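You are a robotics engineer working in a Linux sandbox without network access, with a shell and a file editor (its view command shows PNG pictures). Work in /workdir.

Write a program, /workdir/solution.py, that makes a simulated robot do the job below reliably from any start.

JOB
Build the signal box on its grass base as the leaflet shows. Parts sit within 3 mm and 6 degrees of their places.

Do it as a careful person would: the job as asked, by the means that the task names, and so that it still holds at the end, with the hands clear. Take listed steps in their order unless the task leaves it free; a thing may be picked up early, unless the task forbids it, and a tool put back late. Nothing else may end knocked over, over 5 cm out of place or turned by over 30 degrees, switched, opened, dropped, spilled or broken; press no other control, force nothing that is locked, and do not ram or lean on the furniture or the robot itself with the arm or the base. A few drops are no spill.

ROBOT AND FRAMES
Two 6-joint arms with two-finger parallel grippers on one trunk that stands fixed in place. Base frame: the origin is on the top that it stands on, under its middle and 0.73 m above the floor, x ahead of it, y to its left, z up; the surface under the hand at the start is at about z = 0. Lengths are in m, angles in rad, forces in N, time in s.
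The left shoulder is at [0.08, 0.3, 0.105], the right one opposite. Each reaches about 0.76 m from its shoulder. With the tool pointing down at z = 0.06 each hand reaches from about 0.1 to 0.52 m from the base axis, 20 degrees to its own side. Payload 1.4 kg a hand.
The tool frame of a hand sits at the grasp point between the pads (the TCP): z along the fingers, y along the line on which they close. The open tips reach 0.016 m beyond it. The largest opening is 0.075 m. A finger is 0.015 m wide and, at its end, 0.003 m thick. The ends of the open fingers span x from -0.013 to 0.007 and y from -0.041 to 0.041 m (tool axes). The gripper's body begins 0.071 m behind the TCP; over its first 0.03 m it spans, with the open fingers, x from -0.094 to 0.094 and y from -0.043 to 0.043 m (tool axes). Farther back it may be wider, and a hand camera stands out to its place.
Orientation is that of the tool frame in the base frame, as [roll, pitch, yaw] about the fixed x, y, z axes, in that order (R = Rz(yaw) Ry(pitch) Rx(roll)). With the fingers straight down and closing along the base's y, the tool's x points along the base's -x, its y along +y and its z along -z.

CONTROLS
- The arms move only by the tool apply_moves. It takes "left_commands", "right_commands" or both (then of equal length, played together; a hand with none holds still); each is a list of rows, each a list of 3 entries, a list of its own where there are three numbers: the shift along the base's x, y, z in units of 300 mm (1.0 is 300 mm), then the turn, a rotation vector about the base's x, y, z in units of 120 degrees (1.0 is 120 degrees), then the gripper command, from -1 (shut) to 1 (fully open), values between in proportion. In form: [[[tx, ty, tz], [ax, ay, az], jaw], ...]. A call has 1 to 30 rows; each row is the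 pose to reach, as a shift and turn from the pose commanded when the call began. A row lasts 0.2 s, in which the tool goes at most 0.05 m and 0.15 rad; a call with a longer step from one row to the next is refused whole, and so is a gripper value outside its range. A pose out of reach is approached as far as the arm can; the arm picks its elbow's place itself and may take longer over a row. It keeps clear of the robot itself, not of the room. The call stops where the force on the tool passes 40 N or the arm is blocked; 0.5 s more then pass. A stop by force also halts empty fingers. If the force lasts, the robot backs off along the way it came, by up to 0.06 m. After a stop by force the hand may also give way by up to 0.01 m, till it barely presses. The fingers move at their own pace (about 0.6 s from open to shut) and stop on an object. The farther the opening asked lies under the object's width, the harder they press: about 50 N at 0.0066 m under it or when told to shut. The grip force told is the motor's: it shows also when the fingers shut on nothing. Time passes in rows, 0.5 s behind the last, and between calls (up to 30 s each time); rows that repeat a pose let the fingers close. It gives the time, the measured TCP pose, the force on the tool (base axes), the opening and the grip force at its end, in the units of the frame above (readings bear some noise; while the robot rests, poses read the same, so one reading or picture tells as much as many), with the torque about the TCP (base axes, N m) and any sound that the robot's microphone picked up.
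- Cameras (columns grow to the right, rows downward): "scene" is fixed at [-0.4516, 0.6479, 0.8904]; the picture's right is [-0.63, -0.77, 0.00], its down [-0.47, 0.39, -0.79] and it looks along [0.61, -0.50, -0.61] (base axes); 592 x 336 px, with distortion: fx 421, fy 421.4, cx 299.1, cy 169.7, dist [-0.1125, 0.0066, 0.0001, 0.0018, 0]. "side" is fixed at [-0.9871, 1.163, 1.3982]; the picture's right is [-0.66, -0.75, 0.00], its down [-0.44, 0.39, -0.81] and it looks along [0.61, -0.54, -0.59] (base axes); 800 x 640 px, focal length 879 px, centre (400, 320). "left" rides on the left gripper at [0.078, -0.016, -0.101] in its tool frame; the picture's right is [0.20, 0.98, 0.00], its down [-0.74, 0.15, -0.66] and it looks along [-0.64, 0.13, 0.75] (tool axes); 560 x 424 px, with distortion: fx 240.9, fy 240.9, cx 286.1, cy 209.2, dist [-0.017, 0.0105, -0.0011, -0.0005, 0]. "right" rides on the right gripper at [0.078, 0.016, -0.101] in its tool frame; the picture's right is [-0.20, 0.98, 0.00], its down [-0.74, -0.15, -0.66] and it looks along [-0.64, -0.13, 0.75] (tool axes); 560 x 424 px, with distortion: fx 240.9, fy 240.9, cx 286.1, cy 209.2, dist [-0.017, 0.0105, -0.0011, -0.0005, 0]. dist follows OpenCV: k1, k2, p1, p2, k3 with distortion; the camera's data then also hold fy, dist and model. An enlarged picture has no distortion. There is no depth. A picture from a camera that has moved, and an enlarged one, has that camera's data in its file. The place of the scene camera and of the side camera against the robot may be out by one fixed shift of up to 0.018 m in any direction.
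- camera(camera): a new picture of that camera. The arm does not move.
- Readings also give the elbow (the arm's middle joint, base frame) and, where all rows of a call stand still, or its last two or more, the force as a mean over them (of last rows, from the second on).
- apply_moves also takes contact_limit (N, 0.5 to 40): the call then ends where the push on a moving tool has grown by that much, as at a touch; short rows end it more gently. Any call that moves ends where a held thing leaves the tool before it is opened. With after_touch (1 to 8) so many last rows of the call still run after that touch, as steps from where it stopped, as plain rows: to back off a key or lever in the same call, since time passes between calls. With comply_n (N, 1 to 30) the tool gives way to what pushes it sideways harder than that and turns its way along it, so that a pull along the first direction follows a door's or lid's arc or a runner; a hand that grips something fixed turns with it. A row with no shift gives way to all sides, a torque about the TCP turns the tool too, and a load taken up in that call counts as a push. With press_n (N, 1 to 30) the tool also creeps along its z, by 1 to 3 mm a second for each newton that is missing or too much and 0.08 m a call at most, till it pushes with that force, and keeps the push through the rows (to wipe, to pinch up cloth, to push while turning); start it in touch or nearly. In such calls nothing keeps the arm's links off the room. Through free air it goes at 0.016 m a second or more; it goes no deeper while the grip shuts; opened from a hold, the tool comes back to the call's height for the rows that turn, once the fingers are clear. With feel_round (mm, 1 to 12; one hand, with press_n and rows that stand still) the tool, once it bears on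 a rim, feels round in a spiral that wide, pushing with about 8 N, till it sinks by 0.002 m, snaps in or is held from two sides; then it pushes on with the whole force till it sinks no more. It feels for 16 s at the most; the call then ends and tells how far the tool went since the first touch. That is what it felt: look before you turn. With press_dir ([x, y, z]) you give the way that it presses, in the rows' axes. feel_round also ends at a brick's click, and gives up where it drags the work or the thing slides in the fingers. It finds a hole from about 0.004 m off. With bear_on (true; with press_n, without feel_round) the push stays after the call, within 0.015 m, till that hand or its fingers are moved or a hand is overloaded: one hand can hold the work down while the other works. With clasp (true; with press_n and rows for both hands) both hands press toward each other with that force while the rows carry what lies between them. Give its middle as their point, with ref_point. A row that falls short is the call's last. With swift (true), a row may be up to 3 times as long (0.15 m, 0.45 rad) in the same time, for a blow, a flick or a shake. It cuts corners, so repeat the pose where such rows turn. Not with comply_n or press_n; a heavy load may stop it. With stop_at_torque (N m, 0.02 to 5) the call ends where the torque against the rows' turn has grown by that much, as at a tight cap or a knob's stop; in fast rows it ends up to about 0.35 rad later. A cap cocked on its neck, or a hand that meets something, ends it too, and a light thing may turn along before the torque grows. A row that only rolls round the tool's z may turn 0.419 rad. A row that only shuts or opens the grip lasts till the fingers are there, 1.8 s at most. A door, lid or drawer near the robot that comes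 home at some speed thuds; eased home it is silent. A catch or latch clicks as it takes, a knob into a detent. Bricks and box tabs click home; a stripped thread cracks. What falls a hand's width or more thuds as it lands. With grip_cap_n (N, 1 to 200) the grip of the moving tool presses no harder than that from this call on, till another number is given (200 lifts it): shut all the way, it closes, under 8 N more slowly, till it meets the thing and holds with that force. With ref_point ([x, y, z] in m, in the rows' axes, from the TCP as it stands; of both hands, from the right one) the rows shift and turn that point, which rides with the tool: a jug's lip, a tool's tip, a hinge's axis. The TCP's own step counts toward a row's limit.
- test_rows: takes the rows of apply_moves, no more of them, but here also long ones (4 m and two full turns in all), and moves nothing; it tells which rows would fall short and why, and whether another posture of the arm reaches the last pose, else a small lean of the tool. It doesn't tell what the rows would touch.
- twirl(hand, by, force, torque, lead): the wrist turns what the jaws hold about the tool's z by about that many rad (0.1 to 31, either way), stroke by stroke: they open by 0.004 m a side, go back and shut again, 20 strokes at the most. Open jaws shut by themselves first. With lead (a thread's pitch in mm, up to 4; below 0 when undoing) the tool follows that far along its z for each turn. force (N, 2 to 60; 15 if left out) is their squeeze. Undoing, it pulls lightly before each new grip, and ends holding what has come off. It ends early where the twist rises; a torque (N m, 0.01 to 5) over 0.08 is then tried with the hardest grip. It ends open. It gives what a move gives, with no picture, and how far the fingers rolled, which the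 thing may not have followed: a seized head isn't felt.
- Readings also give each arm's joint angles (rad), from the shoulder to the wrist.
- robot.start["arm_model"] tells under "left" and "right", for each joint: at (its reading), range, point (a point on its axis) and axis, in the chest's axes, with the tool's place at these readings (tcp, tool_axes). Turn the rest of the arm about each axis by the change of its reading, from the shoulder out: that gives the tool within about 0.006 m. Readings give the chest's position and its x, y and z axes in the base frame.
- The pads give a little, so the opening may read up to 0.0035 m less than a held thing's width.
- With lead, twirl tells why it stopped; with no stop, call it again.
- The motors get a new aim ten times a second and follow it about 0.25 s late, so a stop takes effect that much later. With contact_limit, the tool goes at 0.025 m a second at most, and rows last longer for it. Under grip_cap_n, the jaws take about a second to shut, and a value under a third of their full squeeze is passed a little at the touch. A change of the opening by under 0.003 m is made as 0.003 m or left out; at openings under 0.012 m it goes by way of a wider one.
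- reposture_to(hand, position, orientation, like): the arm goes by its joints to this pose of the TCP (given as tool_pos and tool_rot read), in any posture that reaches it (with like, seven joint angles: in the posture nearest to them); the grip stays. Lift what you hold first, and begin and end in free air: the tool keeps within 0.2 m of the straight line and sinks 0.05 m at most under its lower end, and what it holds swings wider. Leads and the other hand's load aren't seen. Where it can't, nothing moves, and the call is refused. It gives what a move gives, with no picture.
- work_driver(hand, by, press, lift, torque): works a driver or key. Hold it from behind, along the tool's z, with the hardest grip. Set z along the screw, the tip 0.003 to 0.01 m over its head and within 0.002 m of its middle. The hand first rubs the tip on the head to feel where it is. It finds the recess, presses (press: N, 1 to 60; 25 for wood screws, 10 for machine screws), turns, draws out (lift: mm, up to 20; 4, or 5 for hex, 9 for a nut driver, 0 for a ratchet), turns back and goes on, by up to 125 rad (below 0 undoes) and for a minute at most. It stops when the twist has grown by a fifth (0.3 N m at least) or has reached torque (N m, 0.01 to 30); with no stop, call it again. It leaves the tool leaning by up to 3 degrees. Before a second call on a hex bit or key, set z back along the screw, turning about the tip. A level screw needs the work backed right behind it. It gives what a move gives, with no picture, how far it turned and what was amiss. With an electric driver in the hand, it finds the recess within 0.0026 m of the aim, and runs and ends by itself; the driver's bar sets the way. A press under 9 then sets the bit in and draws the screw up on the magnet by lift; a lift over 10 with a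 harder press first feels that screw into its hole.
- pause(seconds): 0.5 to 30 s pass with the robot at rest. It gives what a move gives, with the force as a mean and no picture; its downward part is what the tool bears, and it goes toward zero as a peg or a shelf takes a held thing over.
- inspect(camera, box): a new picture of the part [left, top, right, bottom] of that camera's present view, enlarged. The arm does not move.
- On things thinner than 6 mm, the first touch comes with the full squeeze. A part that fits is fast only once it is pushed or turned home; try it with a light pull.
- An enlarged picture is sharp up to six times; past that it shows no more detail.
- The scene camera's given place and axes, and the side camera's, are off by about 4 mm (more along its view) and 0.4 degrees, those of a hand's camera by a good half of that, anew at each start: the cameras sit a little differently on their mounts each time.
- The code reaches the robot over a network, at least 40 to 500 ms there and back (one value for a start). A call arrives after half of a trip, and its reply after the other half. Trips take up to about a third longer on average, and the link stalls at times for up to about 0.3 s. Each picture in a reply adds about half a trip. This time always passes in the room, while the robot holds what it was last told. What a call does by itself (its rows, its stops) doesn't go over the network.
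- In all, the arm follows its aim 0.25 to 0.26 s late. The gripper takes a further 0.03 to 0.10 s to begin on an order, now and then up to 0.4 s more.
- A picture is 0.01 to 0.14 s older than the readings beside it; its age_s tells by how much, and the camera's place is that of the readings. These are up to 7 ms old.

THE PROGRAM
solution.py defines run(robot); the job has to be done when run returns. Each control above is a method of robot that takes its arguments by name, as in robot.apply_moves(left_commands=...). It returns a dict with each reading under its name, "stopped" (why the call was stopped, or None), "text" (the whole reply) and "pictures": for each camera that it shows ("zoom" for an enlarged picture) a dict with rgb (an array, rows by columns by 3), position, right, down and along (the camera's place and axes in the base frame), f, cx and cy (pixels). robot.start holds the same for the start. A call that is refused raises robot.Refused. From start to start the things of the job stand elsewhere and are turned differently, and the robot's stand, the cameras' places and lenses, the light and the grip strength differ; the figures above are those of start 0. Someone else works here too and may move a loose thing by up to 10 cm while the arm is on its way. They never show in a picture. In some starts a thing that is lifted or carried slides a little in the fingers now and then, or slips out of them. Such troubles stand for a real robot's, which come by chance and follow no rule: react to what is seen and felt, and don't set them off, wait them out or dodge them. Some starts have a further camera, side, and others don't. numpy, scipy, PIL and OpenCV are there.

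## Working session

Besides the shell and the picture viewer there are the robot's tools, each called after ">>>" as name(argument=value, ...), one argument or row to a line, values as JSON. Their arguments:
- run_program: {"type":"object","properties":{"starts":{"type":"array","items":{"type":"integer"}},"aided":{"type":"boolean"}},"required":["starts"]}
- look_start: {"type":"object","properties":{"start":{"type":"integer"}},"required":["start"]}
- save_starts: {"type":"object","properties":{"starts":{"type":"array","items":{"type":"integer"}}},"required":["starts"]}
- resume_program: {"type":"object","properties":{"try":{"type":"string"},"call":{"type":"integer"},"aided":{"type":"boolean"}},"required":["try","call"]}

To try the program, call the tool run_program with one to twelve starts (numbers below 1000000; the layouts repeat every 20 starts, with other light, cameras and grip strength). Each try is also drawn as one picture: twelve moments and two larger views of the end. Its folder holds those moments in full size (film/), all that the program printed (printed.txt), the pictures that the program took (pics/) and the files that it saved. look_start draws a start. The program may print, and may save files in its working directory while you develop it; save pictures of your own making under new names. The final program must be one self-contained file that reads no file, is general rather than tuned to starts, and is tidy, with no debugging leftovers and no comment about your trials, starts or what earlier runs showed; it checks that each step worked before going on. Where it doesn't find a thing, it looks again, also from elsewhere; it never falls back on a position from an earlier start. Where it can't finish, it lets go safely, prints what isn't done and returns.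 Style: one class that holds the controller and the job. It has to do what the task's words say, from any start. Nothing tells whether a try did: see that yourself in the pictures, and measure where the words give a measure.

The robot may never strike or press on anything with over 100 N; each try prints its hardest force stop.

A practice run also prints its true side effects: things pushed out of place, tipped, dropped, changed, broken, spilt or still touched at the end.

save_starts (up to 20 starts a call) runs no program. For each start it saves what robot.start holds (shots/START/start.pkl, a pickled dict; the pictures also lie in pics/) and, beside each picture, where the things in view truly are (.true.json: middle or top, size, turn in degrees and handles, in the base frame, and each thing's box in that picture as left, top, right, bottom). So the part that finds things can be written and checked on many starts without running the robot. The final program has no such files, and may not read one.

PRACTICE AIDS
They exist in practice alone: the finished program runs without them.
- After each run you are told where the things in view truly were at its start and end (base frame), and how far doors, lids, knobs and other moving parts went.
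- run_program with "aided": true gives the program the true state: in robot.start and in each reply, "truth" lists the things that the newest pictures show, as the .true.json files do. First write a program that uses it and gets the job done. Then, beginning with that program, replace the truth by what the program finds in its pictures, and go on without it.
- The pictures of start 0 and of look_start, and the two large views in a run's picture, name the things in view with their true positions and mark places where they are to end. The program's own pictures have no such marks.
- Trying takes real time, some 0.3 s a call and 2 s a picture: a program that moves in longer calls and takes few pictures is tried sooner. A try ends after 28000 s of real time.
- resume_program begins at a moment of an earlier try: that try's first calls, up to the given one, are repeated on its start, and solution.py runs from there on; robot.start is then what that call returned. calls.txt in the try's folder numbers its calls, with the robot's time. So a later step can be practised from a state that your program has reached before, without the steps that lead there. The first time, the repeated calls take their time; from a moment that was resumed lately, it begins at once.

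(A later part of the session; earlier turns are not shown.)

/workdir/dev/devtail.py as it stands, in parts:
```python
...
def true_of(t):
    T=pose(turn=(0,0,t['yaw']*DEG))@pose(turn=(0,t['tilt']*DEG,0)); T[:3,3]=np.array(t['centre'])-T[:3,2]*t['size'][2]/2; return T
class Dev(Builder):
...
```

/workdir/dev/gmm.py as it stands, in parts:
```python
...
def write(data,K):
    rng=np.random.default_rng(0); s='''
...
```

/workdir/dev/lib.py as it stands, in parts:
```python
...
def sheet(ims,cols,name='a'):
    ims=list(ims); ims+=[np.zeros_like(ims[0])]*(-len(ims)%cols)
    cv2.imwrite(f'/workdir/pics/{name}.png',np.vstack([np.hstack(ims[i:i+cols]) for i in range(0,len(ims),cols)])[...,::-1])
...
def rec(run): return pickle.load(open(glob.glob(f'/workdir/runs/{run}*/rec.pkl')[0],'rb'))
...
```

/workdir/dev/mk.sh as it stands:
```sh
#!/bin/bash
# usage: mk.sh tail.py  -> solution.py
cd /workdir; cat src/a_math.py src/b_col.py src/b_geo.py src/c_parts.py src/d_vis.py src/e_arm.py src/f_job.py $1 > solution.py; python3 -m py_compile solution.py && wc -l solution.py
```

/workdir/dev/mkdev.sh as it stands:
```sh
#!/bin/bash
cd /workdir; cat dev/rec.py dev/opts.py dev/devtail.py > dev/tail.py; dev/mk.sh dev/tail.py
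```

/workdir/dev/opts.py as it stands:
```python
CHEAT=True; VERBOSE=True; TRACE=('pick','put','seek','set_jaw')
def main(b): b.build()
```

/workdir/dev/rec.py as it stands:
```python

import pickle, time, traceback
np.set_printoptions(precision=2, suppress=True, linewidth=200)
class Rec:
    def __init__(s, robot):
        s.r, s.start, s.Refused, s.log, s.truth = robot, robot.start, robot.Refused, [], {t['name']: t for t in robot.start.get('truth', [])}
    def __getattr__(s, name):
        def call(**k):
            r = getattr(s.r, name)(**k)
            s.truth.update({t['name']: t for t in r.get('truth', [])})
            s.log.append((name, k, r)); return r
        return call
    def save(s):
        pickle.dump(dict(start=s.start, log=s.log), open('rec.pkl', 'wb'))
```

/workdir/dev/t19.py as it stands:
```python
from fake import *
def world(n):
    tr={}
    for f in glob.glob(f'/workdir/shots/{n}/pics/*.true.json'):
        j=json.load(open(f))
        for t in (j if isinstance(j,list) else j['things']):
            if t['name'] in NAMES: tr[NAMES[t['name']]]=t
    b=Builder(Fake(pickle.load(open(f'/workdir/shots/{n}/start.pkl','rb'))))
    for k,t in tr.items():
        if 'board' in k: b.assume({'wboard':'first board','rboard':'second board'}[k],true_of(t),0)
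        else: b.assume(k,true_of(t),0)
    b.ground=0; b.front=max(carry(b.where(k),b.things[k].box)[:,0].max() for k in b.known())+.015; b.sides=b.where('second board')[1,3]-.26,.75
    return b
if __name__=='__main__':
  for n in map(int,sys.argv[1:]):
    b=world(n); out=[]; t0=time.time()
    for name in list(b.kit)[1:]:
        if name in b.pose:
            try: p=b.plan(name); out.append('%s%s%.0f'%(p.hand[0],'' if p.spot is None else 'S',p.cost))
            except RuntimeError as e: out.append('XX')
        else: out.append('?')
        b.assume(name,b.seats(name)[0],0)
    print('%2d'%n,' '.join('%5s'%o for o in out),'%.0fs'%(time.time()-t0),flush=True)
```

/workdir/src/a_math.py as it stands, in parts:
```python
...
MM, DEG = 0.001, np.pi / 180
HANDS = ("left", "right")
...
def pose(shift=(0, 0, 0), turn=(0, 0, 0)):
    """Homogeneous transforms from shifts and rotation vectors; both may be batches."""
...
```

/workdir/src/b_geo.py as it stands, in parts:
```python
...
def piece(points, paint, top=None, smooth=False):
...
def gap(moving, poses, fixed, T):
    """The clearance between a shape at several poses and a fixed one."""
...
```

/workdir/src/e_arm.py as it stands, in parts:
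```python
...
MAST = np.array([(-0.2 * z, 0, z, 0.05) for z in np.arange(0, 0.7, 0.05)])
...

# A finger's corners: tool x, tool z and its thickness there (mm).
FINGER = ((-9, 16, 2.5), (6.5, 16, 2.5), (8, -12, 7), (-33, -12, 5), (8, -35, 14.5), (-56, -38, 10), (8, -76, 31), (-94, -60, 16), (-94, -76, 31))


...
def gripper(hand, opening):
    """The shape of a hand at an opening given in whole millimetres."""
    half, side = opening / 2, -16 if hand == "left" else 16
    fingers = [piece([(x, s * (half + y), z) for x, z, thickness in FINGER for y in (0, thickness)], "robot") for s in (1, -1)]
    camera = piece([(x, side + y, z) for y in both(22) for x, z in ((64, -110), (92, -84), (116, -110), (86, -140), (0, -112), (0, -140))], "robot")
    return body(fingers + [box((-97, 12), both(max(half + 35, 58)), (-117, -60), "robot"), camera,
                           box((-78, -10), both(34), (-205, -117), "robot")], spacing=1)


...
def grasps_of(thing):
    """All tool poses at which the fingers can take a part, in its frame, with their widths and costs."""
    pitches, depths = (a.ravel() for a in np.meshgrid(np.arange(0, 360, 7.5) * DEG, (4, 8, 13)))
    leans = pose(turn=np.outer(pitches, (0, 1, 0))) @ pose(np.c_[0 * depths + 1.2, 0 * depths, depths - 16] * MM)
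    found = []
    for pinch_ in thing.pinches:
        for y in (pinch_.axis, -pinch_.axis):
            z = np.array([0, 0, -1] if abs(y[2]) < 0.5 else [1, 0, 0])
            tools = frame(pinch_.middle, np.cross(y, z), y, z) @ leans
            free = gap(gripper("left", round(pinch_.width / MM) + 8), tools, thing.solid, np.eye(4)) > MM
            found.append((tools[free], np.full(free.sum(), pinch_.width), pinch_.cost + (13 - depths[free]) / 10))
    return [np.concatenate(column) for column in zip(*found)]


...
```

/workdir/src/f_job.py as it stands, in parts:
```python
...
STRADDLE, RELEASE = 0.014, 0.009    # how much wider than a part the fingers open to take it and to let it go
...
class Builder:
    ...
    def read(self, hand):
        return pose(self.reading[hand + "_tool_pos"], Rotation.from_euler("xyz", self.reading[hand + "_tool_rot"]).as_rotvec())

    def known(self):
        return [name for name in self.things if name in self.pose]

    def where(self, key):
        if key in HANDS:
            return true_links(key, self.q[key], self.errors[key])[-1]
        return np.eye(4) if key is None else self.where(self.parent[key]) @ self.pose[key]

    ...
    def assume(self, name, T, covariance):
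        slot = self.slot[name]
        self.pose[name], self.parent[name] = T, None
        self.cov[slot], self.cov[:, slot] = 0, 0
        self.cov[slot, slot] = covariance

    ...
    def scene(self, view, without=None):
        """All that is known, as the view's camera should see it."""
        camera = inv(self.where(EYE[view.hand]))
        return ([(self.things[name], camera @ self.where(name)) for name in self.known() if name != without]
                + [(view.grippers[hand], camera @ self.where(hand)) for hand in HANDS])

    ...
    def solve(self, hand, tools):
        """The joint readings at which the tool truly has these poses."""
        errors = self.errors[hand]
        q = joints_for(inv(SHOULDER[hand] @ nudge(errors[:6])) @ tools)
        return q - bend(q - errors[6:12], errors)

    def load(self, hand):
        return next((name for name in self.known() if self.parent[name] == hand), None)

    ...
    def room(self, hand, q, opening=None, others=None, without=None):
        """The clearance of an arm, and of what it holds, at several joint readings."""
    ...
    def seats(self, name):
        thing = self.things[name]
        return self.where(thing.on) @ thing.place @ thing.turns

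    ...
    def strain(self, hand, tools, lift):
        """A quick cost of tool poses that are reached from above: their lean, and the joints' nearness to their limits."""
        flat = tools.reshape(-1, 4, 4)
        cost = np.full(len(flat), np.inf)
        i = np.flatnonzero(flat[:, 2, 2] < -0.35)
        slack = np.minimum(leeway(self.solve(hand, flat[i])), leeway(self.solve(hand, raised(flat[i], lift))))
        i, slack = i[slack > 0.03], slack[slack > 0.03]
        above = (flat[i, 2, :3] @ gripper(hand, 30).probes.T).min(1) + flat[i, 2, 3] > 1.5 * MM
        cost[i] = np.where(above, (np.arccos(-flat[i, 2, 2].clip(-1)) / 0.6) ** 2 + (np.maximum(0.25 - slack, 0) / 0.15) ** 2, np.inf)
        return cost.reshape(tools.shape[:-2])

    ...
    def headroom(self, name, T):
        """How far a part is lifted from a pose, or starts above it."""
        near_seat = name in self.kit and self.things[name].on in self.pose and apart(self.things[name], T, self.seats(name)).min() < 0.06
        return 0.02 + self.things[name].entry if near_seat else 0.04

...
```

View /workdir/start0/pics/000_side.png

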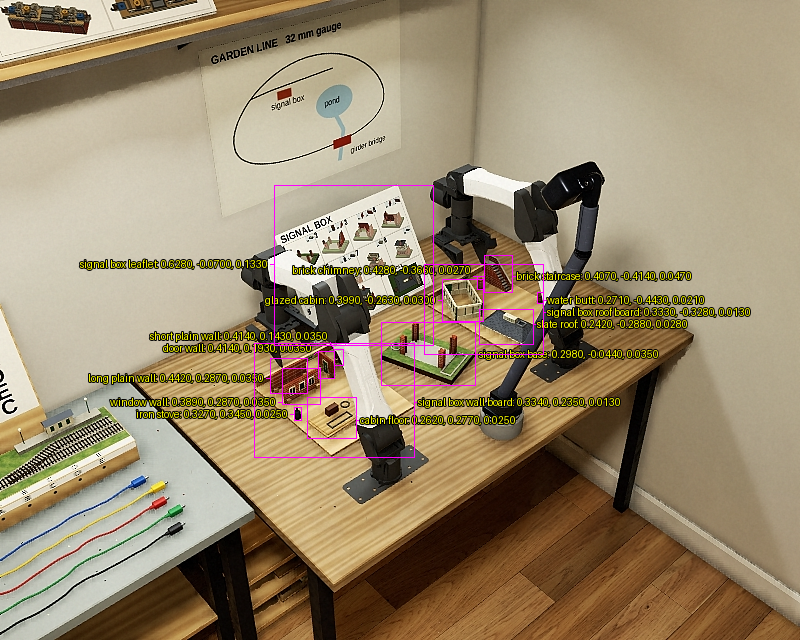

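```bash
cd /workdir && ls pics | head -50; ls runs; grep -E "^--|chimney|butt|stove" lst.txt | cut -c1-110 | grep -v "^--" | awk '{print}' | head -70
```

```text
a.png
b.png
m_basebo.png
m_boardro.png
m_boardwa.png
m_cabingl.png
m_floorca.png
m_roofsl.png
m_small.png
m_staircasebr.png
m_walldo.png
m_wallwi.png
scene0.png
scene1.png
002_start1
003_start1
004_start10
005_start16
005_start3
005_start7
005_start8
006_start7
006_start8
007_start8
008_start100
008_start105
008_start106
008_start111
008_start113
009_start8
010_start21
010_start26
011_start20
011_start23
011_start25
011_start29
011_start32
011_start33
011_start35
   brick chimney            [0.428, -0.366, 0.027] [0.014, 0.014, 0.038] 160.0 0 [0.008, 0.046] 
   iron stove               [0.327, 0.345, 0.025] [0.015, 0.015, 0.033] -27.0 0 [0.008, 0.041] 
   water butt               [0.271, -0.443, 0.021] [0.019, 0.019, 0.026] 151.0 0 [0.008, 0.034] 
   brick chimney            [0.45, -0.269, 0.019] [0.014, 0.014, 0.038] 180.0 0 [0.0, 0.038] 
   water butt               [0.138, -0.195, 0.021] [0.019, 0.019, 0.026] 64.0 0 [0.008, 0.034] 
   brick chimney            [0.435, -0.325, 0.027] [0.014, 0.014, 0.038] -118.0 0 [0.008, 0.046] 
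   water butt               [0.195, -0.391, 0.021] [0.019, 0.019, 0.026] 115.0 0 [0.008, 0.034] 
   brick chimney            [0.405, -0.206, 0.007] [0.014, 0.014, 0.038] -99.0 90 [0.0, 0.014] 
   iron stove               [0.155, 0.136, 0.017] [0.015, 0.015, 0.033] 164.0 0 [0.0, 0.033] 
   water butt               [0.173, -0.443, 0.021] [0.019, 0.019, 0.026] -117.0 0 [0.008, 0.034] 
   brick chimney            [0.398, -0.24, 0.027] [0.014, 0.014, 0.038] -142.0 0 [0.008, 0.046] 
   water butt               [0.181, -0.417, 0.021] [0.019, 0.019, 0.026] -14.0 0 [0.008, 0.034] 
   brick chimney            [0.364, -0.47, 0.007] [0.014, 0.014, 0.038] 132.0 90 [0.0, 0.014] 
   iron stove               [0.234, 0.155, 0.025] [0.015, 0.015, 0.033] -90.0 0 [0.008, 0.041] 
   water butt               [0.198, -0.392, 0.021] [0.019, 0.019, 0.026] 148.0 0 [0.008, 0.034] 
   brick chimney            [0.355, -0.323, 0.007] [0.014, 0.014, 0.038] -14.0 90 [0.0, 0.014] 
   iron stove               [0.235, 0.313, 0.025] [0.015, 0.015, 0.033] -92.0 0 [0.008, 0.041] 
   water butt               [0.15, -0.226, 0.01] [0.019, 0.019, 0.026] 149.0 90 [0.0, 0.019] 
   brick chimney            [0.393, -0.259, 0.007] [0.014, 0.014, 0.038] -20.0 90 [0.0, 0.014] 
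   iron stove               [0.154, 0.136, 0.017] [0.015, 0.015, 0.033] 90.0 0 [0.0, 0.033] 
   water butt               [0.106, -0.468, 0.013] [0.019, 0.019, 0.026] 88.0 0 [0.0, 0.026] 
   brick chimney            [0.277, -0.423, 0.027] [0.014, 0.014, 0.038] -111.0 0 [0.008, 0.046] 
   iron stove               [0.157, 0.175, 0.017] [0.015, 0.015, 0.033] 71.0 0 [0.0, 0.033] 
   water butt               [0.132, -0.456, 0.013] [0.019, 0.019, 0.026] -122.0 0 [0.0, 0.026] 
   brick chimney            [0.353, -0.374, 0.007] [0.014, 0.014, 0.038] -47.0 90 [0.0, 0.014] 
   iron stove               [0.235, 0.258, 0.025] [0.015, 0.015, 0.033] -88.0 0 [0.008, 0.041] 
   water butt               [0.256, -0.329, 0.021] [0.019, 0.019, 0.026] 88.0 0 [0.008, 0.034] 
   brick chimney            [0.392, -0.171, 0.007] [0.014, 0.014, 0.038] -30.0 90 [0.0, 0.014] 
   iron stove               [0.153, 0.152, 0.017] [0.015, 0.015, 0.033] -92.0 0 [0.0, 0.033] 
   water butt               [0.166, -0.242, 0.013] [0.019, 0.019, 0.026] -23.0 0 [0.0, 0.026] 
   brick chimney            [0.307, -0.368, 0.007] [0.014, 0.014, 0.038] -51.0 90 [0.0, 0.014] 
   iron stove               [0.29, 0.184, 0.017] [0.015, 0.015, 0.033] 2.0 0 [0.0, 0.033] 
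   water butt               [0.108, -0.15, 0.013] [0.019, 0.019, 0.026] -8.0 0 [0.0, 0.026] 
   brick chimney            [0.395, -0.369, 0.027] [0.014, 0.014, 0.038] 83.0 0 [0.008, 0.046] 
   iron stove               [0.223, 0.167, 0.025] [0.015, 0.015, 0.033] -95.0 0 [0.008, 0.041] 
   water butt               [0.168, -0.468, 0.01] [0.019, 0.019, 0.026] -22.0 90 [-0.004, 0.023] 
   brick chimney            [0.501, -0.183, 0.019] [0.014, 0.014, 0.038] 98.0 0 [0.0, 0.038] 
   iron stove               [0.238, 0.354, 0.025] [0.015, 0.015, 0.033] -86.0 0 [0.008, 0.041] 
   water butt               [0.124, -0.185, 0.013] [0.019, 0.019, 0.026] 7.0 0 [0.0, 0.026] 
   brick chimney            [0.337, -0.436, 0.027] [0.014, 0.014, 0.038] -115.0 0 [0.008, 0.046] 
   iron stove               [0.234, 0.167, 0.025] [0.015, 0.015, 0.033] -89.0 0 [0.008, 0.041] 
   water butt               [0.183, -0.408, 0.021] [0.019, 0.019, 0.026] 72.0 0 [0.008, 0.034] 
   brick chimney            [0.495, -0.289, 0.019] [0.014, 0.014, 0.038] 91.0 0 [0.0, 0.038] 
   iron stove               [0.156, 0.271, 0.017] [0.015, 0.015, 0.033] 0.0 0 [0.0, 0.033] 
   water butt               [0.151, -0.224, 0.01] [0.019, 0.019, 0.026] -89.0 90 [-0.004, 0.023] 
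   brick chimney            [0.307, -0.446, 0.027] [0.014, 0.014, 0.038] -6.0 0 [0.008, 0.046] 
   iron stove               [0.238, 0.085, 0.017] [0.015, 0.015, 0.033] -174.0 0 [0.0, 0.033] 
   water butt               [0.128, -0.466, 0.013] [0.019, 0.019, 0.026] -84.0 0 [0.0, 0.026] 
   brick chimney            [0.425, -0.259, 0.007] [0.014, 0.014, 0.038] -159.0 90 [0.0, 0.014] 
   iron stove               [0.228, 0.366, 0.025] [0.015, 0.015, 0.033] -93.0 0 [0.008, 0.041] 
   water butt               [0.228, -0.29, 0.013] [0.019, 0.019, 0.026] 170.0 0 [0.0, 0.026] 
   brick chimney            [0.451, -0.207, 0.027] [0.014, 0.014, 0.038] 61.0 0 [0.008, 0.046] 
   iron stove               [0.132, 0.392, 0.017] [0.015, 0.015, 0.033] -22.0 0 [0.0, 0.033] 
   water butt               [0.107, -0.093, 0.013] [0.019, 0.019, 0.026] -15.0 0 [0.0, 0.026] 
   brick chimney            [0.287, -0.246, 0.027] [0.014, 0.014, 0.038] 34.0 0 [0.008, 0.046] 
   iron stove               [0.3, 0.234, 0.017] [0.015, 0.015, 0.033] 172.0 0 [0.0, 0.033] 
   water butt               [0.126, -0.087, 0.013] [0.019, 0.019, 0.026] -28.0 0 [0.0, 0.026] 
```

```bash
cd /workdir/dev && export OMP_NUM_THREADS=1 && cat > t20.py <<'E'
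from t19 import *
b=world(0)
for name in ['butt','stairs']: b.assume(name,b.seats(name)[0],0)
name='short wall'
tools,w,c=b.grasps(name); print(len(tools))
S=b.where(name)
for hand in HANDS:
    p=c+b.strain(hand,S@tools,0.04); q=b.strain(hand,b.seats(name)@tools[:,None],0.074).min(1)
    i=np.argsort(p+q)[:5]
    for g in i:
        print(hand,p[g],q[g],tools[g][:3,3]*1000,tools[g][:3,2])
        T=S@tools[g]
        print('  pick',{n:round(gap(gripper(hand,19),T[None],b.things[n].solid,b.where(n))[0]*1000,1) for n in b.known() if gap(gripper(hand,19),T[None],b.things[n].solid,b.where(n))[0]<.01})
        for s in b.seats(name):
          T=s@tools[g]
          print('  put',{n:round(gap(gripper(hand,14),T[None],b.things[n].solid,b.where(n))[0]*1000,1) for n in b.known() if gap(gripper(hand,14),T[None],b.things[n].solid,b.where(n))[0]<.01})
E
python3 t20.py 2>&1 | tail -40; cd .. && dev/mkdev.sh
```

```text
left 0.19038588736669335 0.19038588736669212 [-1.94  0.   38.59] [ 0.26  0.   -0.97]
  pick {'short wall': np.float64(7.0)}
  put {'base': np.float64(0.1), 'stairs': np.float64(-6.2)}
  put {'base': np.float64(0.1), 'stairs': np.float64(-6.2)}
left 0.19038588736669335 0.19038588736669212 [-1.94  0.   46.59] [ 0.26  0.   -0.97]
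  pick {'short wall': np.float64(7.0)}
  put {'base': np.float64(0.1), 'stairs': np.float64(-5.0)}
  put {'base': np.float64(0.1), 'stairs': np.float64(-5.8)}
left 0.04759647184167337 0.6481670152537191 [-1.58  0.   38.82] [ 0.13  0.   -0.99]
  pick {'short wall': np.float64(7.0)}
  put {'base': np.float64(0.1), 'stairs': np.float64(-6.2)}
  put {'base': np.float64(0.1), 'stairs': np.float64(-6.2)}
left 0.4283682465750591 0.42836824657505784 [-2.26  0.   46.31] [ 0.38  0.   -0.92]
  pick {'short wall': np.float64(7.0)}
  put {'base': np.float64(2.8), 'stairs': np.float64(-4.6)}
  put {'base': np.float64(2.8), 'stairs': np.float64(-6.2)}
left 0.4283682465750591 0.42836824657505784 [-2.26  0.   38.31] [ 0.38  0.   -0.92]
  pick {'short wall': np.float64(7.0)}
  put {'base': np.float64(0.1), 'stairs': np.float64(-6.2)}
  put {'base': np.float64(0.1), 'stairs': np.float64(-6.2)}
right 1.7134729863002371 1.7134729863002365 [-2.97  0.   37.27] [ 0.71  0.   -0.71]
  pick {'short wall': np.float64(7.0)}
  put {'base': np.float64(0.1), 'stairs': np.float64(-4.7)}
  put {'base': np.float64(0.1), 'stairs': np.float64(-6.2)}
right 1.7695893385431034 1.7134729863002365 [-2.97  0.   45.27] [ 0.71  0.   -0.71]
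  pick {'short wall': np.float64(7.0)}
  put {'base': np.float64(1.0), 'stairs': np.float64(-2.9)}
  put {'base': np.float64(1.0), 'stairs': np.float64(-6.2)}
right 2.2134729863002374 1.7134729863002365 [-6.51  0.   40.81] [ 0.71  0.   -0.71]
  pick {'short wall': np.float64(7.0)}
  put {'base': np.float64(0.1), 'stairs': np.float64(-3.2)}
  put {'base': np.float64(0.1), 'stairs': np.float64(-6.2)}
right 2.2743201726019406 1.7134729863002365 [-6.51  0.   48.81] [ 0.71  0.   -0.71]
  pick {'short wall': np.float64(7.0)}
  put {'base': np.float64(1.0), 'stairs': np.float64(-1.5)}
  put {'base': np.float64(1.0), 'stairs': np.float64(-6.2)}
right 2.313472986300237 1.7134729863002365 [-14.97   0.    45.27] [ 0.71  0.   -0.71]
  pick {'short wall': np.float64(7.0)}
  put {'base': np.float64(0.1), 'stairs': np.float64(-0.5)}
  put {'base': np.float64(0.1), 'stairs': np.float64(-6.2)}
1423 solution.py
```

>>> run_program(
  starts=[20],
  aided=true,
)

```text
start 20: the program ran to its end; ended at 127 s after 50 calls; force stops 0; side effects: none; picture: runs/012_start20/film.png
truly, at the start (base frame, m): signal box base middle [0.298, -0.044, 0.035], turned -161.0 degrees; brick staircase middle [0.407, -0.414, 0.047], turned -88.0 degrees; window wall middle [0.389, 0.287, 0.035], turned -90.0 degrees; long plain wall middle [0.442, 0.287, 0.035], turned -90.0 degrees; door wall middle [0.414, 0.193, 0.035], turned 0.0 degrees; short plain wall middle [0.414, 0.143, 0.035], turned 0.0 degrees; cabin floor middle [0.262, 0.277, 0.025], turned -87.0 degrees; lever frame middle [0.312, 0.157, 0.023], turned -96.0 degrees; iron stove middle [0.327, 0.345, 0.025], turned -27.0 degrees; glazed cabin middle [0.399, -0.263, 0.03], turned -26.0 degrees; slate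 roof middle [0.242, -0.288, 0.028], turned -171.0 degrees; brick chimney middle [0.428, -0.366, 0.027], turned 160.0 degrees; water butt middle [0.271, -0.443, 0.021], turned 151.0 degrees; signal box roof board middle [0.333, -0.328, 0.013], turned -88.0 degrees; signal box wall board middle [0.334, 0.235, 0.013], turned -90.0 degrees; signal box leaflet middle [0.628, -0.07, 0.133], turned -89.0 degrees
truly, at the end (base frame, m): signal box base middle [0.298, -0.044, 0.035], turned -161.0 degrees; brick staircase middle [0.407, -0.414, 0.047], turned -88.0 degrees; window wall middle [0.389, 0.287, 0.035], turned -90.0 degrees; long plain wall middle [0.442, 0.287, 0.035], turned -90.0 degrees; door wall middle [0.414, 0.193, 0.035], turned 0.0 degrees; short plain wall middle [0.414, 0.143, 0.035], turned 0.0 degrees; cabin floor middle [0.262, 0.277, 0.025], turned -87.0 degrees; lever frame middle [0.312, 0.157, 0.023], turned -96.0 degrees; iron stove middle [0.327, 0.345, 0.025], turned -27.0 degrees; glazed cabin middle [0.399, -0.263, 0.03], turned -26.0 degrees; slate roof middle [0.242, -0.288, 0.028], turned -171.0 degrees; brick chimney middle [0.428, -0.366, 0.027], turned 160.0 degrees; water butt middle [0.296, -0.357, 0.021], turned 156.0 degrees; signal box roof board middle [0.333, -0.328, 0.013], turned -88.0 degrees; signal box wall board middle [0.334, 0.235, 0.013], turned -90.0 degrees; yellow plug middle [0.348, 0.698, 0.007], turned -90.0 degrees
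st):
  File "solution.py", line 1420, in run
    try: main(b)
         ~~~~^^^
  File "solution.py", line 1373, in main
    def main(b): b.build()
                 ~~~~~~~^^
  File "solution.py", line 1355, in build
    self.fit(name)
    ~~~~~~~~^^^^^^
  File "solution.py", line 1347, in fit
    self.pick(name, self.plan(name))
    ~~~~~~~~~^^^^^^^^^^^^^^^^^^^^^^^
  File "solution.py", line 1413, in g
    try: return f(s,*a,**k)
                ~^^^^^^^^^^
  File "solution.py", line 1293, in pick
    self.check(hand, name)
    ~~~~~~~~~~^^^^^^^^^^^^
  File "solution.py", line 1283, in check
    raise RuntimeError(f"the {name} is not where it was")
RuntimeError: the butt is not where it was

cpu 66 seated 0
```

```bash
cd /workdir && cat runs/012_start20/log.txt | cut -c1-170; ls runs/012_start20/pics | wc -l
```

```text
  93  47  search base 0.86 [ 6. 11.  4.  4.]
  93  47  search base 0.9 [-4. -4.  0. -1.]
  93  47  search roof 0.93 [-4. -6. -2. -1.]
  93  47  search cabin 0.79 [ 2. -9. -2. -1.]
  93  47  search floor 0.74 [ 3. -4.  1. -1.]
  93  47  search window wall 0.82 [ 8. -3. -3. -3.]
  93  47  search long wall 0.81 [ 9. -8. -7. -0.]
  93  47  search stairs 0.95 [  7. -19.  -7.  -0.]
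  93  47  search door wall 0.75 [ 9. -7. -1. -2.]
  93  47  search short wall 0.78 [ 6. -8. -2. -2.]
  93  47  search levers 0.76 [ 7. -6. -1.  2.]
  93  47  search chimney 0.81 [-2. -9.  1. -1.]
  93  47  search butt 0.27 [215.  27.  -6.  -5.]
  93  47  CHEAT butt
  93  47  search stove 0.86 [ 7. -5.  2.  7.]
  93  47  > seek 
  93  47  plan butt right cost 0.8 seat [ 2.  1. 25.] dir [-0.11 -0.07 -0.99] w 0.0194 3.1s
  93  47  > pick butt 
 125  49   obs r wide butt(MISS) stairs cabin roof
 125  50   obs r zoom butt(MISS)
 125  50   !! the butt is not where it was
68
```

View /workdir/runs/012_start20/film.png

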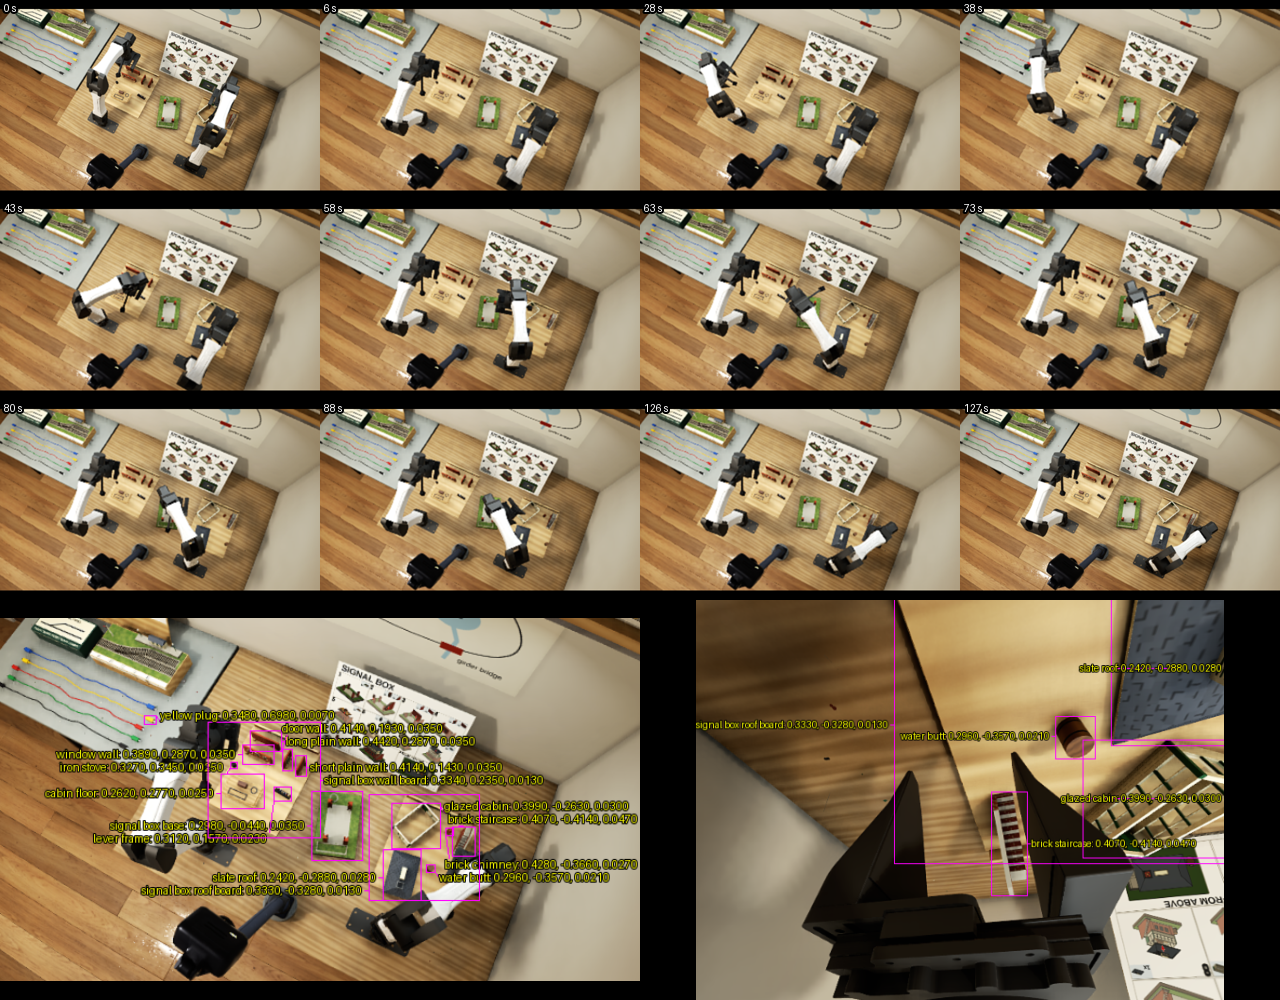

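```bash
cd /workdir && python3 - <<'E'
import re
p='src/e_arm.py'; s=open(p).read()
s=s.replace('''# A finger's corners: tool x, tool z and its thickness there (mm).
FINGER = ((-9, 16, 2.5), (6.5, 16, 2.5), (8, -12, 7), (-33, -12, 5), (8, -35, 14.5), (-56, -38, 10), (8, -76, 31), (-94, -60, 16), (-94, -76, 31))
''','''# A finger's sections from the tip back, each as corners of tool x, tool z and the thickness there (mm).
FINGER = (((-9, 16, 2.5), (6.5, 16, 2.5)), ((8, -12, 7), (-33, -12, 5)), ((8, -35, 14.5), (-56, -38, 10)),
          ((8, -76, 31), (-94, -60, 16), (-94, -76, 31)))
''')
s=s.replace('''    fingers = [piece([(x, s * (half + y), z) for x, z, thickness in FINGER for y in (0, thickness)], "robot") for s in (1, -1)]
''','''    fingers = [piece([(x, s * (half + y), z) for x, z, thickness in a + b for y in (0, thickness)], "robot")
               for s in (1, -1) for a, b in zip(FINGER, FINGER[1:])]
''')
open(p,'w').write(s)
for p in ('dev/lib.py','dev/devtail.py'):
    s=open(p).read()
    s=s.replace("pose(turn=(0,t['tilt']*DEG,0))","pose(turn=(t['tilt']*DEG,0,0))")
    open(p,'w').write(s)
E
python3 - <<'E'
import json,glob
for n in (3,6,12):
  for f in glob.glob(f'/workdir/shots/{n}/pics/*scene.true.json'):
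    j=json.load(open(f))
    for t in (j if isinstance(j,list) else j['things']):
        if t.get('tilt',0)>30: print(n,t)
E
cd dev; export OMP_NUM_THREADS=1; (python3 t19.py 1 3 5 6 7 > /tmp/a.txt 2>&1 &  python3 t19.py 9 12 13 15 17 > /tmp/b.txt 2>&1; wait); tail -n 6 /tmp/a.txt /tmp/b.txt
```

```text
3 {'name': 'brick chimney', 'centre': [0.405, -0.206, 0.007], 'size': [0.014, 0.014, 0.038], 'yaw': -99.0, 'tilt': 90, 'foot_top_z': [0.0, 0.014], 'box': [299, 132, 308, 140]}
6 {'name': 'brick chimney', 'centre': [0.355, -0.323, 0.007], 'size': [0.014, 0.014, 0.038], 'yaw': -14.0, 'tilt': 90, 'foot_top_z': [0.0, 0.014], 'box': [395, 92, 406, 98]}
6 {'name': 'water butt', 'centre': [0.15, -0.226, 0.01], 'size': [0.019, 0.019, 0.026], 'yaw': 149.0, 'tilt': 90, 'foot_top_z': [0.0, 0.019], 'box': [422, 141, 432, 151]}
12 {'name': 'water butt', 'centre': [0.168, -0.468, 0.01], 'size': [0.019, 0.019, 0.026], 'yaw': -22.0, 'tilt': 90, 'foot_top_z': [-0.004, 0.023], 'box': [360, 106, 369, 113]}
==> /tmp/a.txt <==
 1    r1    r1   lS6    l0    l0    l0    l2     ?    l2    r1   rS5    XX 14s
 3    r1    r1    r6    l0    l0    l1    l1    r1    l3    r0    r3    XX 6s
 5    r1   rS2    l3    l1    l3    l0    l1    r2   lS6    r1    r4    XX 8s
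 6    XX    r1    l3    l0    l1    l0    l1    l1    l2    r0    l2    XX 5s
 7    r1    r1    r3    l2    l1    l1    r2    r1    r4    r2    r3    XX 4s

==> /tmp/b.txt <==
 9    r2   rS2    l3    l0    l0    l0    l1    l1    l3    r0    XX    XX 9s
12    XX    r1    l3    l1    l0    l0    l1    l2    l2    r2    r2    r1 5s
13    l1    r1    l3    l0    l0    l0    l1    l1    l2   rS2    l3    XX 6s
15    XX   rS2    XX    l0    l1    l0    l1    l4    l3    r3    l5    XX 12s
17   rS3   rS2    l3    l0    l1    l0    l1    l1    l3    l4   rS5    XX 22s
```

```bash
cd /workdir && python3 - <<'E'
p='src/e_arm.py'; s=open(p).read()
s=s.replace("(4, 8, 13)))","(1, 4, 8, 13)))").replace("pinch_.cost + (13 - depths[free]) / 10","pinch_.cost + ((14 - depths[free]) / 10) ** 3")
open(p,'w').write(s)
p='src/f_job.py'; s=open(p).read()
s=s.replace("flat[:, 2, 2] < -0.35","flat[:, 2, 2] < 0.02")
open(p,'w').write(s)
E
cd dev; export OMP_NUM_THREADS=1; (python3 t19.py 1 3 5 6 7 > /tmp/a.txt 2>&1 &  python3 t19.py 9 12 13 15 17 > /tmp/b.txt 2>&1; wait); tail -n 6 /tmp/a.txt /tmp/b.txt
cat > t20.py <<'E'
from t19 import *
b=world(int(sys.argv[1])); name=sys.argv[2]
for n in list(b.kit)[1:]:
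    if n==name: break
    b.assume(n,b.seats(n)[0],0)
tools,w,c=b.grasps(name); print(len(tools),b.front,b.sides)
S=b.where(name); print(S)
for hand in HANDS:
    p=c+b.strain(hand,S@tools,0.04); q=b.strain(hand,b.seats(name)@tools[:,None],b.headroom(name,b.seats(name)[0])).min(1)
    print(hand,(p<np.inf).sum(),(q<np.inf).sum(),(p+q<np.inf).sum())
    i=np.argsort(p+np.minimum(q,20))[:4]
    for g in i:
        if p[g]==np.inf: break
        print(hand,p[g].round(1),q[g].round(1),tools[g][:3,3]*1000,tools[g][:3,2])
        T=S@tools[g]; G=gripper(hand,round(w[g]*1000+14))
        print('  pick',b.room(hand,b.solve(hand,T[None]),w[g]+STRADDLE,MAST)*1000,{n:float(round(gap(G,T[None],b.things[n].solid,b.where(n))[0]*1000,1)) for n in b.known() if gap(G,T[None],b.things[n].solid,b.where(n))[0]<.005})
        G=gripper(hand,round(w[g]*1000+9))
        for s in b.seats(name)[:2]:
          T=s@tools[g]
          print('  put',b.room(hand,b.solve(hand,T[None]),w[g]+RELEASE,MAST,name)*1000,{n:float(round(gap(G,T[None],b.things[n].solid,b.where(n))[0]*1000,1)) for n in b.known() if gap(G,T[None],b.things[n].solid,b.where(n))[0]<.005})
E
```

```text
==> /tmp/a.txt <==
 1    r1    r1    l7    l0    l0    l0    l2     ?    l2    r1   rS5    XX 5s
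 3    r0    r1    r6    l0    l0    l1    l0    r1    l3    r0    r3    r8 7s
 5    r0   rS2    l3    l1    l3    l0    l1    r2    l3    r1    r4    r7 7s
 6    XX    r1    l3    l0    l1    l0    l1    l1    l2    r0    l2    r8 6s
 7    r0    r1    r3    l2    l1    l1    r2    r1    r2    r2    r3    r7 4s

==> /tmp/b.txt <==
 9    r3   rS2    l3    l0    l0    l0    l0    l1    l2    r0   rS7  rS10 11s
12    XX    r1    l3    l1    l0    l0    l1    l2    l3    r2    r2    r1 6s
13    l1    r1    l3    l0    l0    l0    l0    l1    l2   rS2    l3    XX 8s
15    XX   rS2    XX    l0    l1    l0    l1    l3    l3    r3    r4    XX 16s
17   rS3   rS2    l3    l0    l1    l0    l0    l1    l2    l4   rS5    r7 21s
```

```bash
cd /workdir/dev; export OMP_NUM_THREADS=1; python3 t20.py 6 butt 2>&1 | tail -32 | head -20; python3 t20.py 1 chimney 2>&1 | tail -18;  python3 t20.py 15 "short wall" 2>&1 | head -24
```

```text
  pick [-12.14] {'roof': -12.2, 'second board': 0.4}
  put [-9.69] {'base': -9.7}
  put [-2.01] {'base': -0.1}
left 2.7 1.7 [ 0.    7.64 22.33] [ 0.   -0.71 -0.71]
  pick [-12.14] {'roof': -12.2, 'second board': 2.5}
  put [-10.5] {'base': -10.5, 'first board': 3.3}
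  put [-4.26] {'base': -1.1, 'levers': 4.7, 'first board': 4.1}
left 3.9 1.7 [ 0.    9.76 28.46] [ 0.   -0.71 -0.71]
  pick [-11.67] {'roof': -11.6, 'second board': 0.9}
  put [-9.69] {'base': -9.7}
  put [0.03] {'base': 1.0}
left 3.9 1.7 [ 0.    9.76 24.46] [ 0.   -0.71 -0.71]
  pick [-11.51] {'roof': -11.5, 'second board': 3.0}
  put [-9.69] {'base': -9.7}
  put [-3.97] {'base': -0.0, 'levers': 4.7, 'first board': 4.8}
right 90 2448 4
right 2.9 2.3 [ 0.   10.25 19.35] [ 0.   -0.79 -0.61]
  pick [-18.82] {'roof': -18.8, 'second board': -1.6}
  put [-18.46] {'base': -9.7}
  put [-18.93] {'base': -1.3, 'first board': 2.3}
left 0 640 0
right 221 548 111
right 0.8 0.8 [ 0.    2.54 23.  ] [ 0.   -0.5  -0.87]
  pick [-7.55] {'second board': -3.0}
  put [2.51] {'roof': 0.9}
  put [0.88] {'roof': 0.9}
right 0.8 0.8 [ 2.54 -0.   23.  ] [-0.5   0.   -0.87]
  pick [-1.99] {'second board': -1.9}
  put [-5.31] {'roof': 0.9}
  put [2.51] {'roof': 0.9}
right 0.8 0.8 [ 0.   -2.54 23.  ] [ 0.    0.5  -0.87]
  pick [-7.55] {'second board': -3.0}
  put [0.87] {'roof': 0.9}
  put [-5.31] {'roof': 0.9}
right 1.0 0.8 [ 0.    5.04 21.33] [ 0.   -0.5  -0.87]
  pick [-8.15] {'second board': -3.8}
  put [0.25] {'roof': 0.8}
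  put [0.76] {'roof': 0.8}
2304 0.5171211007111557 (np.float64(-0.491), 0.75)
[[1.   0.   0.   0.41]
 [0.   1.   0.   0.24]
 [0.   0.   1.   0.01]
 [0.   0.   0.   1.  ]]
left 221 394 194
left 0.0 0.1 [-1.58  0.   38.82] [ 0.13  0.   -0.99]
  pick [6.99] {}
  put [-3.01] {'base': 0.1, 'stairs': -3.0}
  put [-3.97] {'base': 0.1, 'stairs': -4.0}
left 0.0 0.2 [-1.58  0.   46.82] [ 0.13  0.   -0.99]
  pick [6.99] {}
  put [-0.6] {'base': 0.6, 'stairs': -0.6}
  put [-1.87] {'base': 0.6, 'stairs': -1.8}
left 0.2 0.2 [-1.94  0.   38.59] [ 0.26  0.   -0.97]
  pick [6.99] {}
  put [-2.43] {'base': 0.1, 'stairs': -2.4}
  put [-4.27] {'base': 0.1, 'stairs': -4.2}
left 0.2 0.2 [-1.94  0.   46.59] [ 0.26  0.   -0.97]
  pick [6.99] {}
  put [-0.13] {'base': 3.3, 'stairs': -0.1}
  put [-1.97] {'base': 3.3, 'stairs': -2.0}
right 0 342 0
```

```bash
cd /workdir; grep -E "leaflet|roof board|wall board|box base" lst.txt | awk -F'[][]' '{gsub(/signal box /,"",$1); gsub(/ /,"",$1); split($5,a," "); printf "%s %s %s | ", substr($1,1,4),$2,a[1]; if ($1=="wallboard") print ""}' ; grep leaflet lst.txt | awk -F'[][]' '{print $4}' | sort | uniq -c
```

```text
base 0.298, -0.044, 0.035 -161.0 | leaf 0.628, -0.07, 0.133 -89.0 | roof 0.333, -0.328, 0.013 -88.0 | wall 0.334, 0.235, 0.013 -90.0 | 
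base 0.282, 0.075, 0.035 -5.0 | roof 0.284, -0.165, 0.013 -90.0 | wall 0.284, 0.385, 0.013 -90.0 | 
base 0.341, -0.046, 0.035 -158.0 | leaf 0.618, -0.015, 0.133 -90.0 | roof 0.337, -0.327, 0.013 -90.0 | wall 0.334, 0.235, 0.013 -90.0 | 
base 0.258, -0.019, 0.035 1.0 | leaf 0.628, -0.048, 0.133 -91.0 | roof 0.312, -0.347, 0.013 -102.0 | wall 0.334, 0.235, 0.013 -90.0 | 
base 0.287, -0.056, 0.035 10.0 | leaf 0.622, -0.043, 0.133 -90.0 | roof 0.321, -0.331, 0.013 -100.0 | wall 0.334, 0.235, 0.013 -90.0 | 
base 0.332, -0.047, 0.035 156.0 | leaf 0.618, 0.048, 0.133 -94.0 | roof 0.333, -0.314, 0.013 -91.0 | wall 0.334, 0.235, 0.013 -90.0 | 
base 0.248, 0.103, 0.035 -72.0 | leaf 0.615, 0.121, 0.133 -92.0 | roof 0.328, -0.179, 0.013 -87.0 | wall 0.337, 0.39, 0.013 -92.0 | 
base 0.267, -0.133, 0.035 -111.0 | leaf 0.621, -0.171, 0.133 -91.0 | roof 0.334, -0.415, 0.013 -90.0 | wall 0.334, 0.135, 0.013 -90.0 | 
base 0.244, -0.049, 0.035 -35.0 | leaf 0.609, -0.1, 0.133 -91.0 | roof 0.324, -0.319, 0.013 -89.0 | wall 0.334, 0.235, 0.013 -90.0 | 
base 0.315, 0.061, 0.035 -170.0 | leaf 0.613, 0.058, 0.133 -88.0 | roof 0.334, -0.215, 0.013 -90.0 | wall 0.332, 0.341, 0.013 -88.0 | 
base 0.282, -0.028, 0.035 -161.0 | leaf 0.618, -0.131, 0.133 -93.0 | roof 0.334, -0.315, 0.013 -90.0 | wall 0.334, 0.235, 0.013 -90.0 | 
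base 0.36, 0.032, 0.035 161.0 | leaf 0.628, -0.003, 0.133 -91.0 | roof 0.334, -0.222, 0.013 -90.0 | wall 0.334, 0.335, 0.013 -90.0 | 
base 0.24, -0.044, 0.035 -134.0 | leaf 0.624, -0.02, 0.133 -93.0 | roof 0.334, -0.315, 0.013 -90.0 | wall 0.33, 0.237, 0.013 -95.0 | 
base 0.354, 0.165, 0.035 -90.0 | leaf 0.619, 0.127, 0.133 -92.0 | roof 0.334, -0.115, 0.013 -90.0 | wall 0.333, 0.44, 0.013 -86.0 | 
base 0.267, -0.052, 0.035 -131.0 | leaf 0.613, -0.036, 0.133 -89.0 | roof 0.334, -0.315, 0.013 -90.0 | wall 0.333, 0.249, 0.013 -89.0 | 
base 0.372, 0.066, 0.035 81.0 | leaf 0.61, 0.086, 0.133 -88.0 | roof 0.331, -0.231, 0.013 -90.0 | wall 0.334, 0.335, 0.013 -90.0 | 
base 0.356, -0.037, 0.035 9.0 | leaf 0.619, -0.103, 0.133 -90.0 | roof 0.336, -0.325, 0.013 -91.0 | wall 0.329, 0.242, 0.013 -93.0 | 
base 0.369, 0.175, 0.035 178.0 | leaf 0.622, 0.143, 0.133 -87.0 | roof 0.338, -0.115, 0.013 -89.0 | wall 0.332, 0.441, 0.013 -93.0 | 
base 0.239, 0.122, 0.035 -180.0 | roof 0.33, -0.157, 0.013 -89.0 | wall 0.334, 0.435, 0.013 -90.0 | 
base 0.316, 0.104, 0.035 -180.0 | leaf 0.614, 0.182, 0.133 -90.0 | roof 0.334, -0.165, 0.013 -90.0 | wall 0.334, 0.385, 0.013 -90.0 | 
     18 0.42, 0.193, 0.265
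```

```bash
cd /workdir/dev; df -h /workdir | tail -1; export OMP_NUM_THREADS=1; cat > t21.py <<'E'
from lib import *
R=rec(sys.argv[1]); ims=[cv2.resize(list(r['pictures'].values())[0]['rgb'],(210,159),interpolation=cv2.INTER_AREA) for n,k,r in R['log'] if n in('inspect','camera')]
print([list(r['pictures'].values())[0]['rgb'].shape for n,k,r in R['log'] if n in('inspect','camera')][:2])
sheet(ims[:28],6)
E
python3 t21.py 012_start20
```

```text
/dev/vda        252G  3.7G   78G   5% /
[(420, 560, 3), (420, 560, 3)]
```

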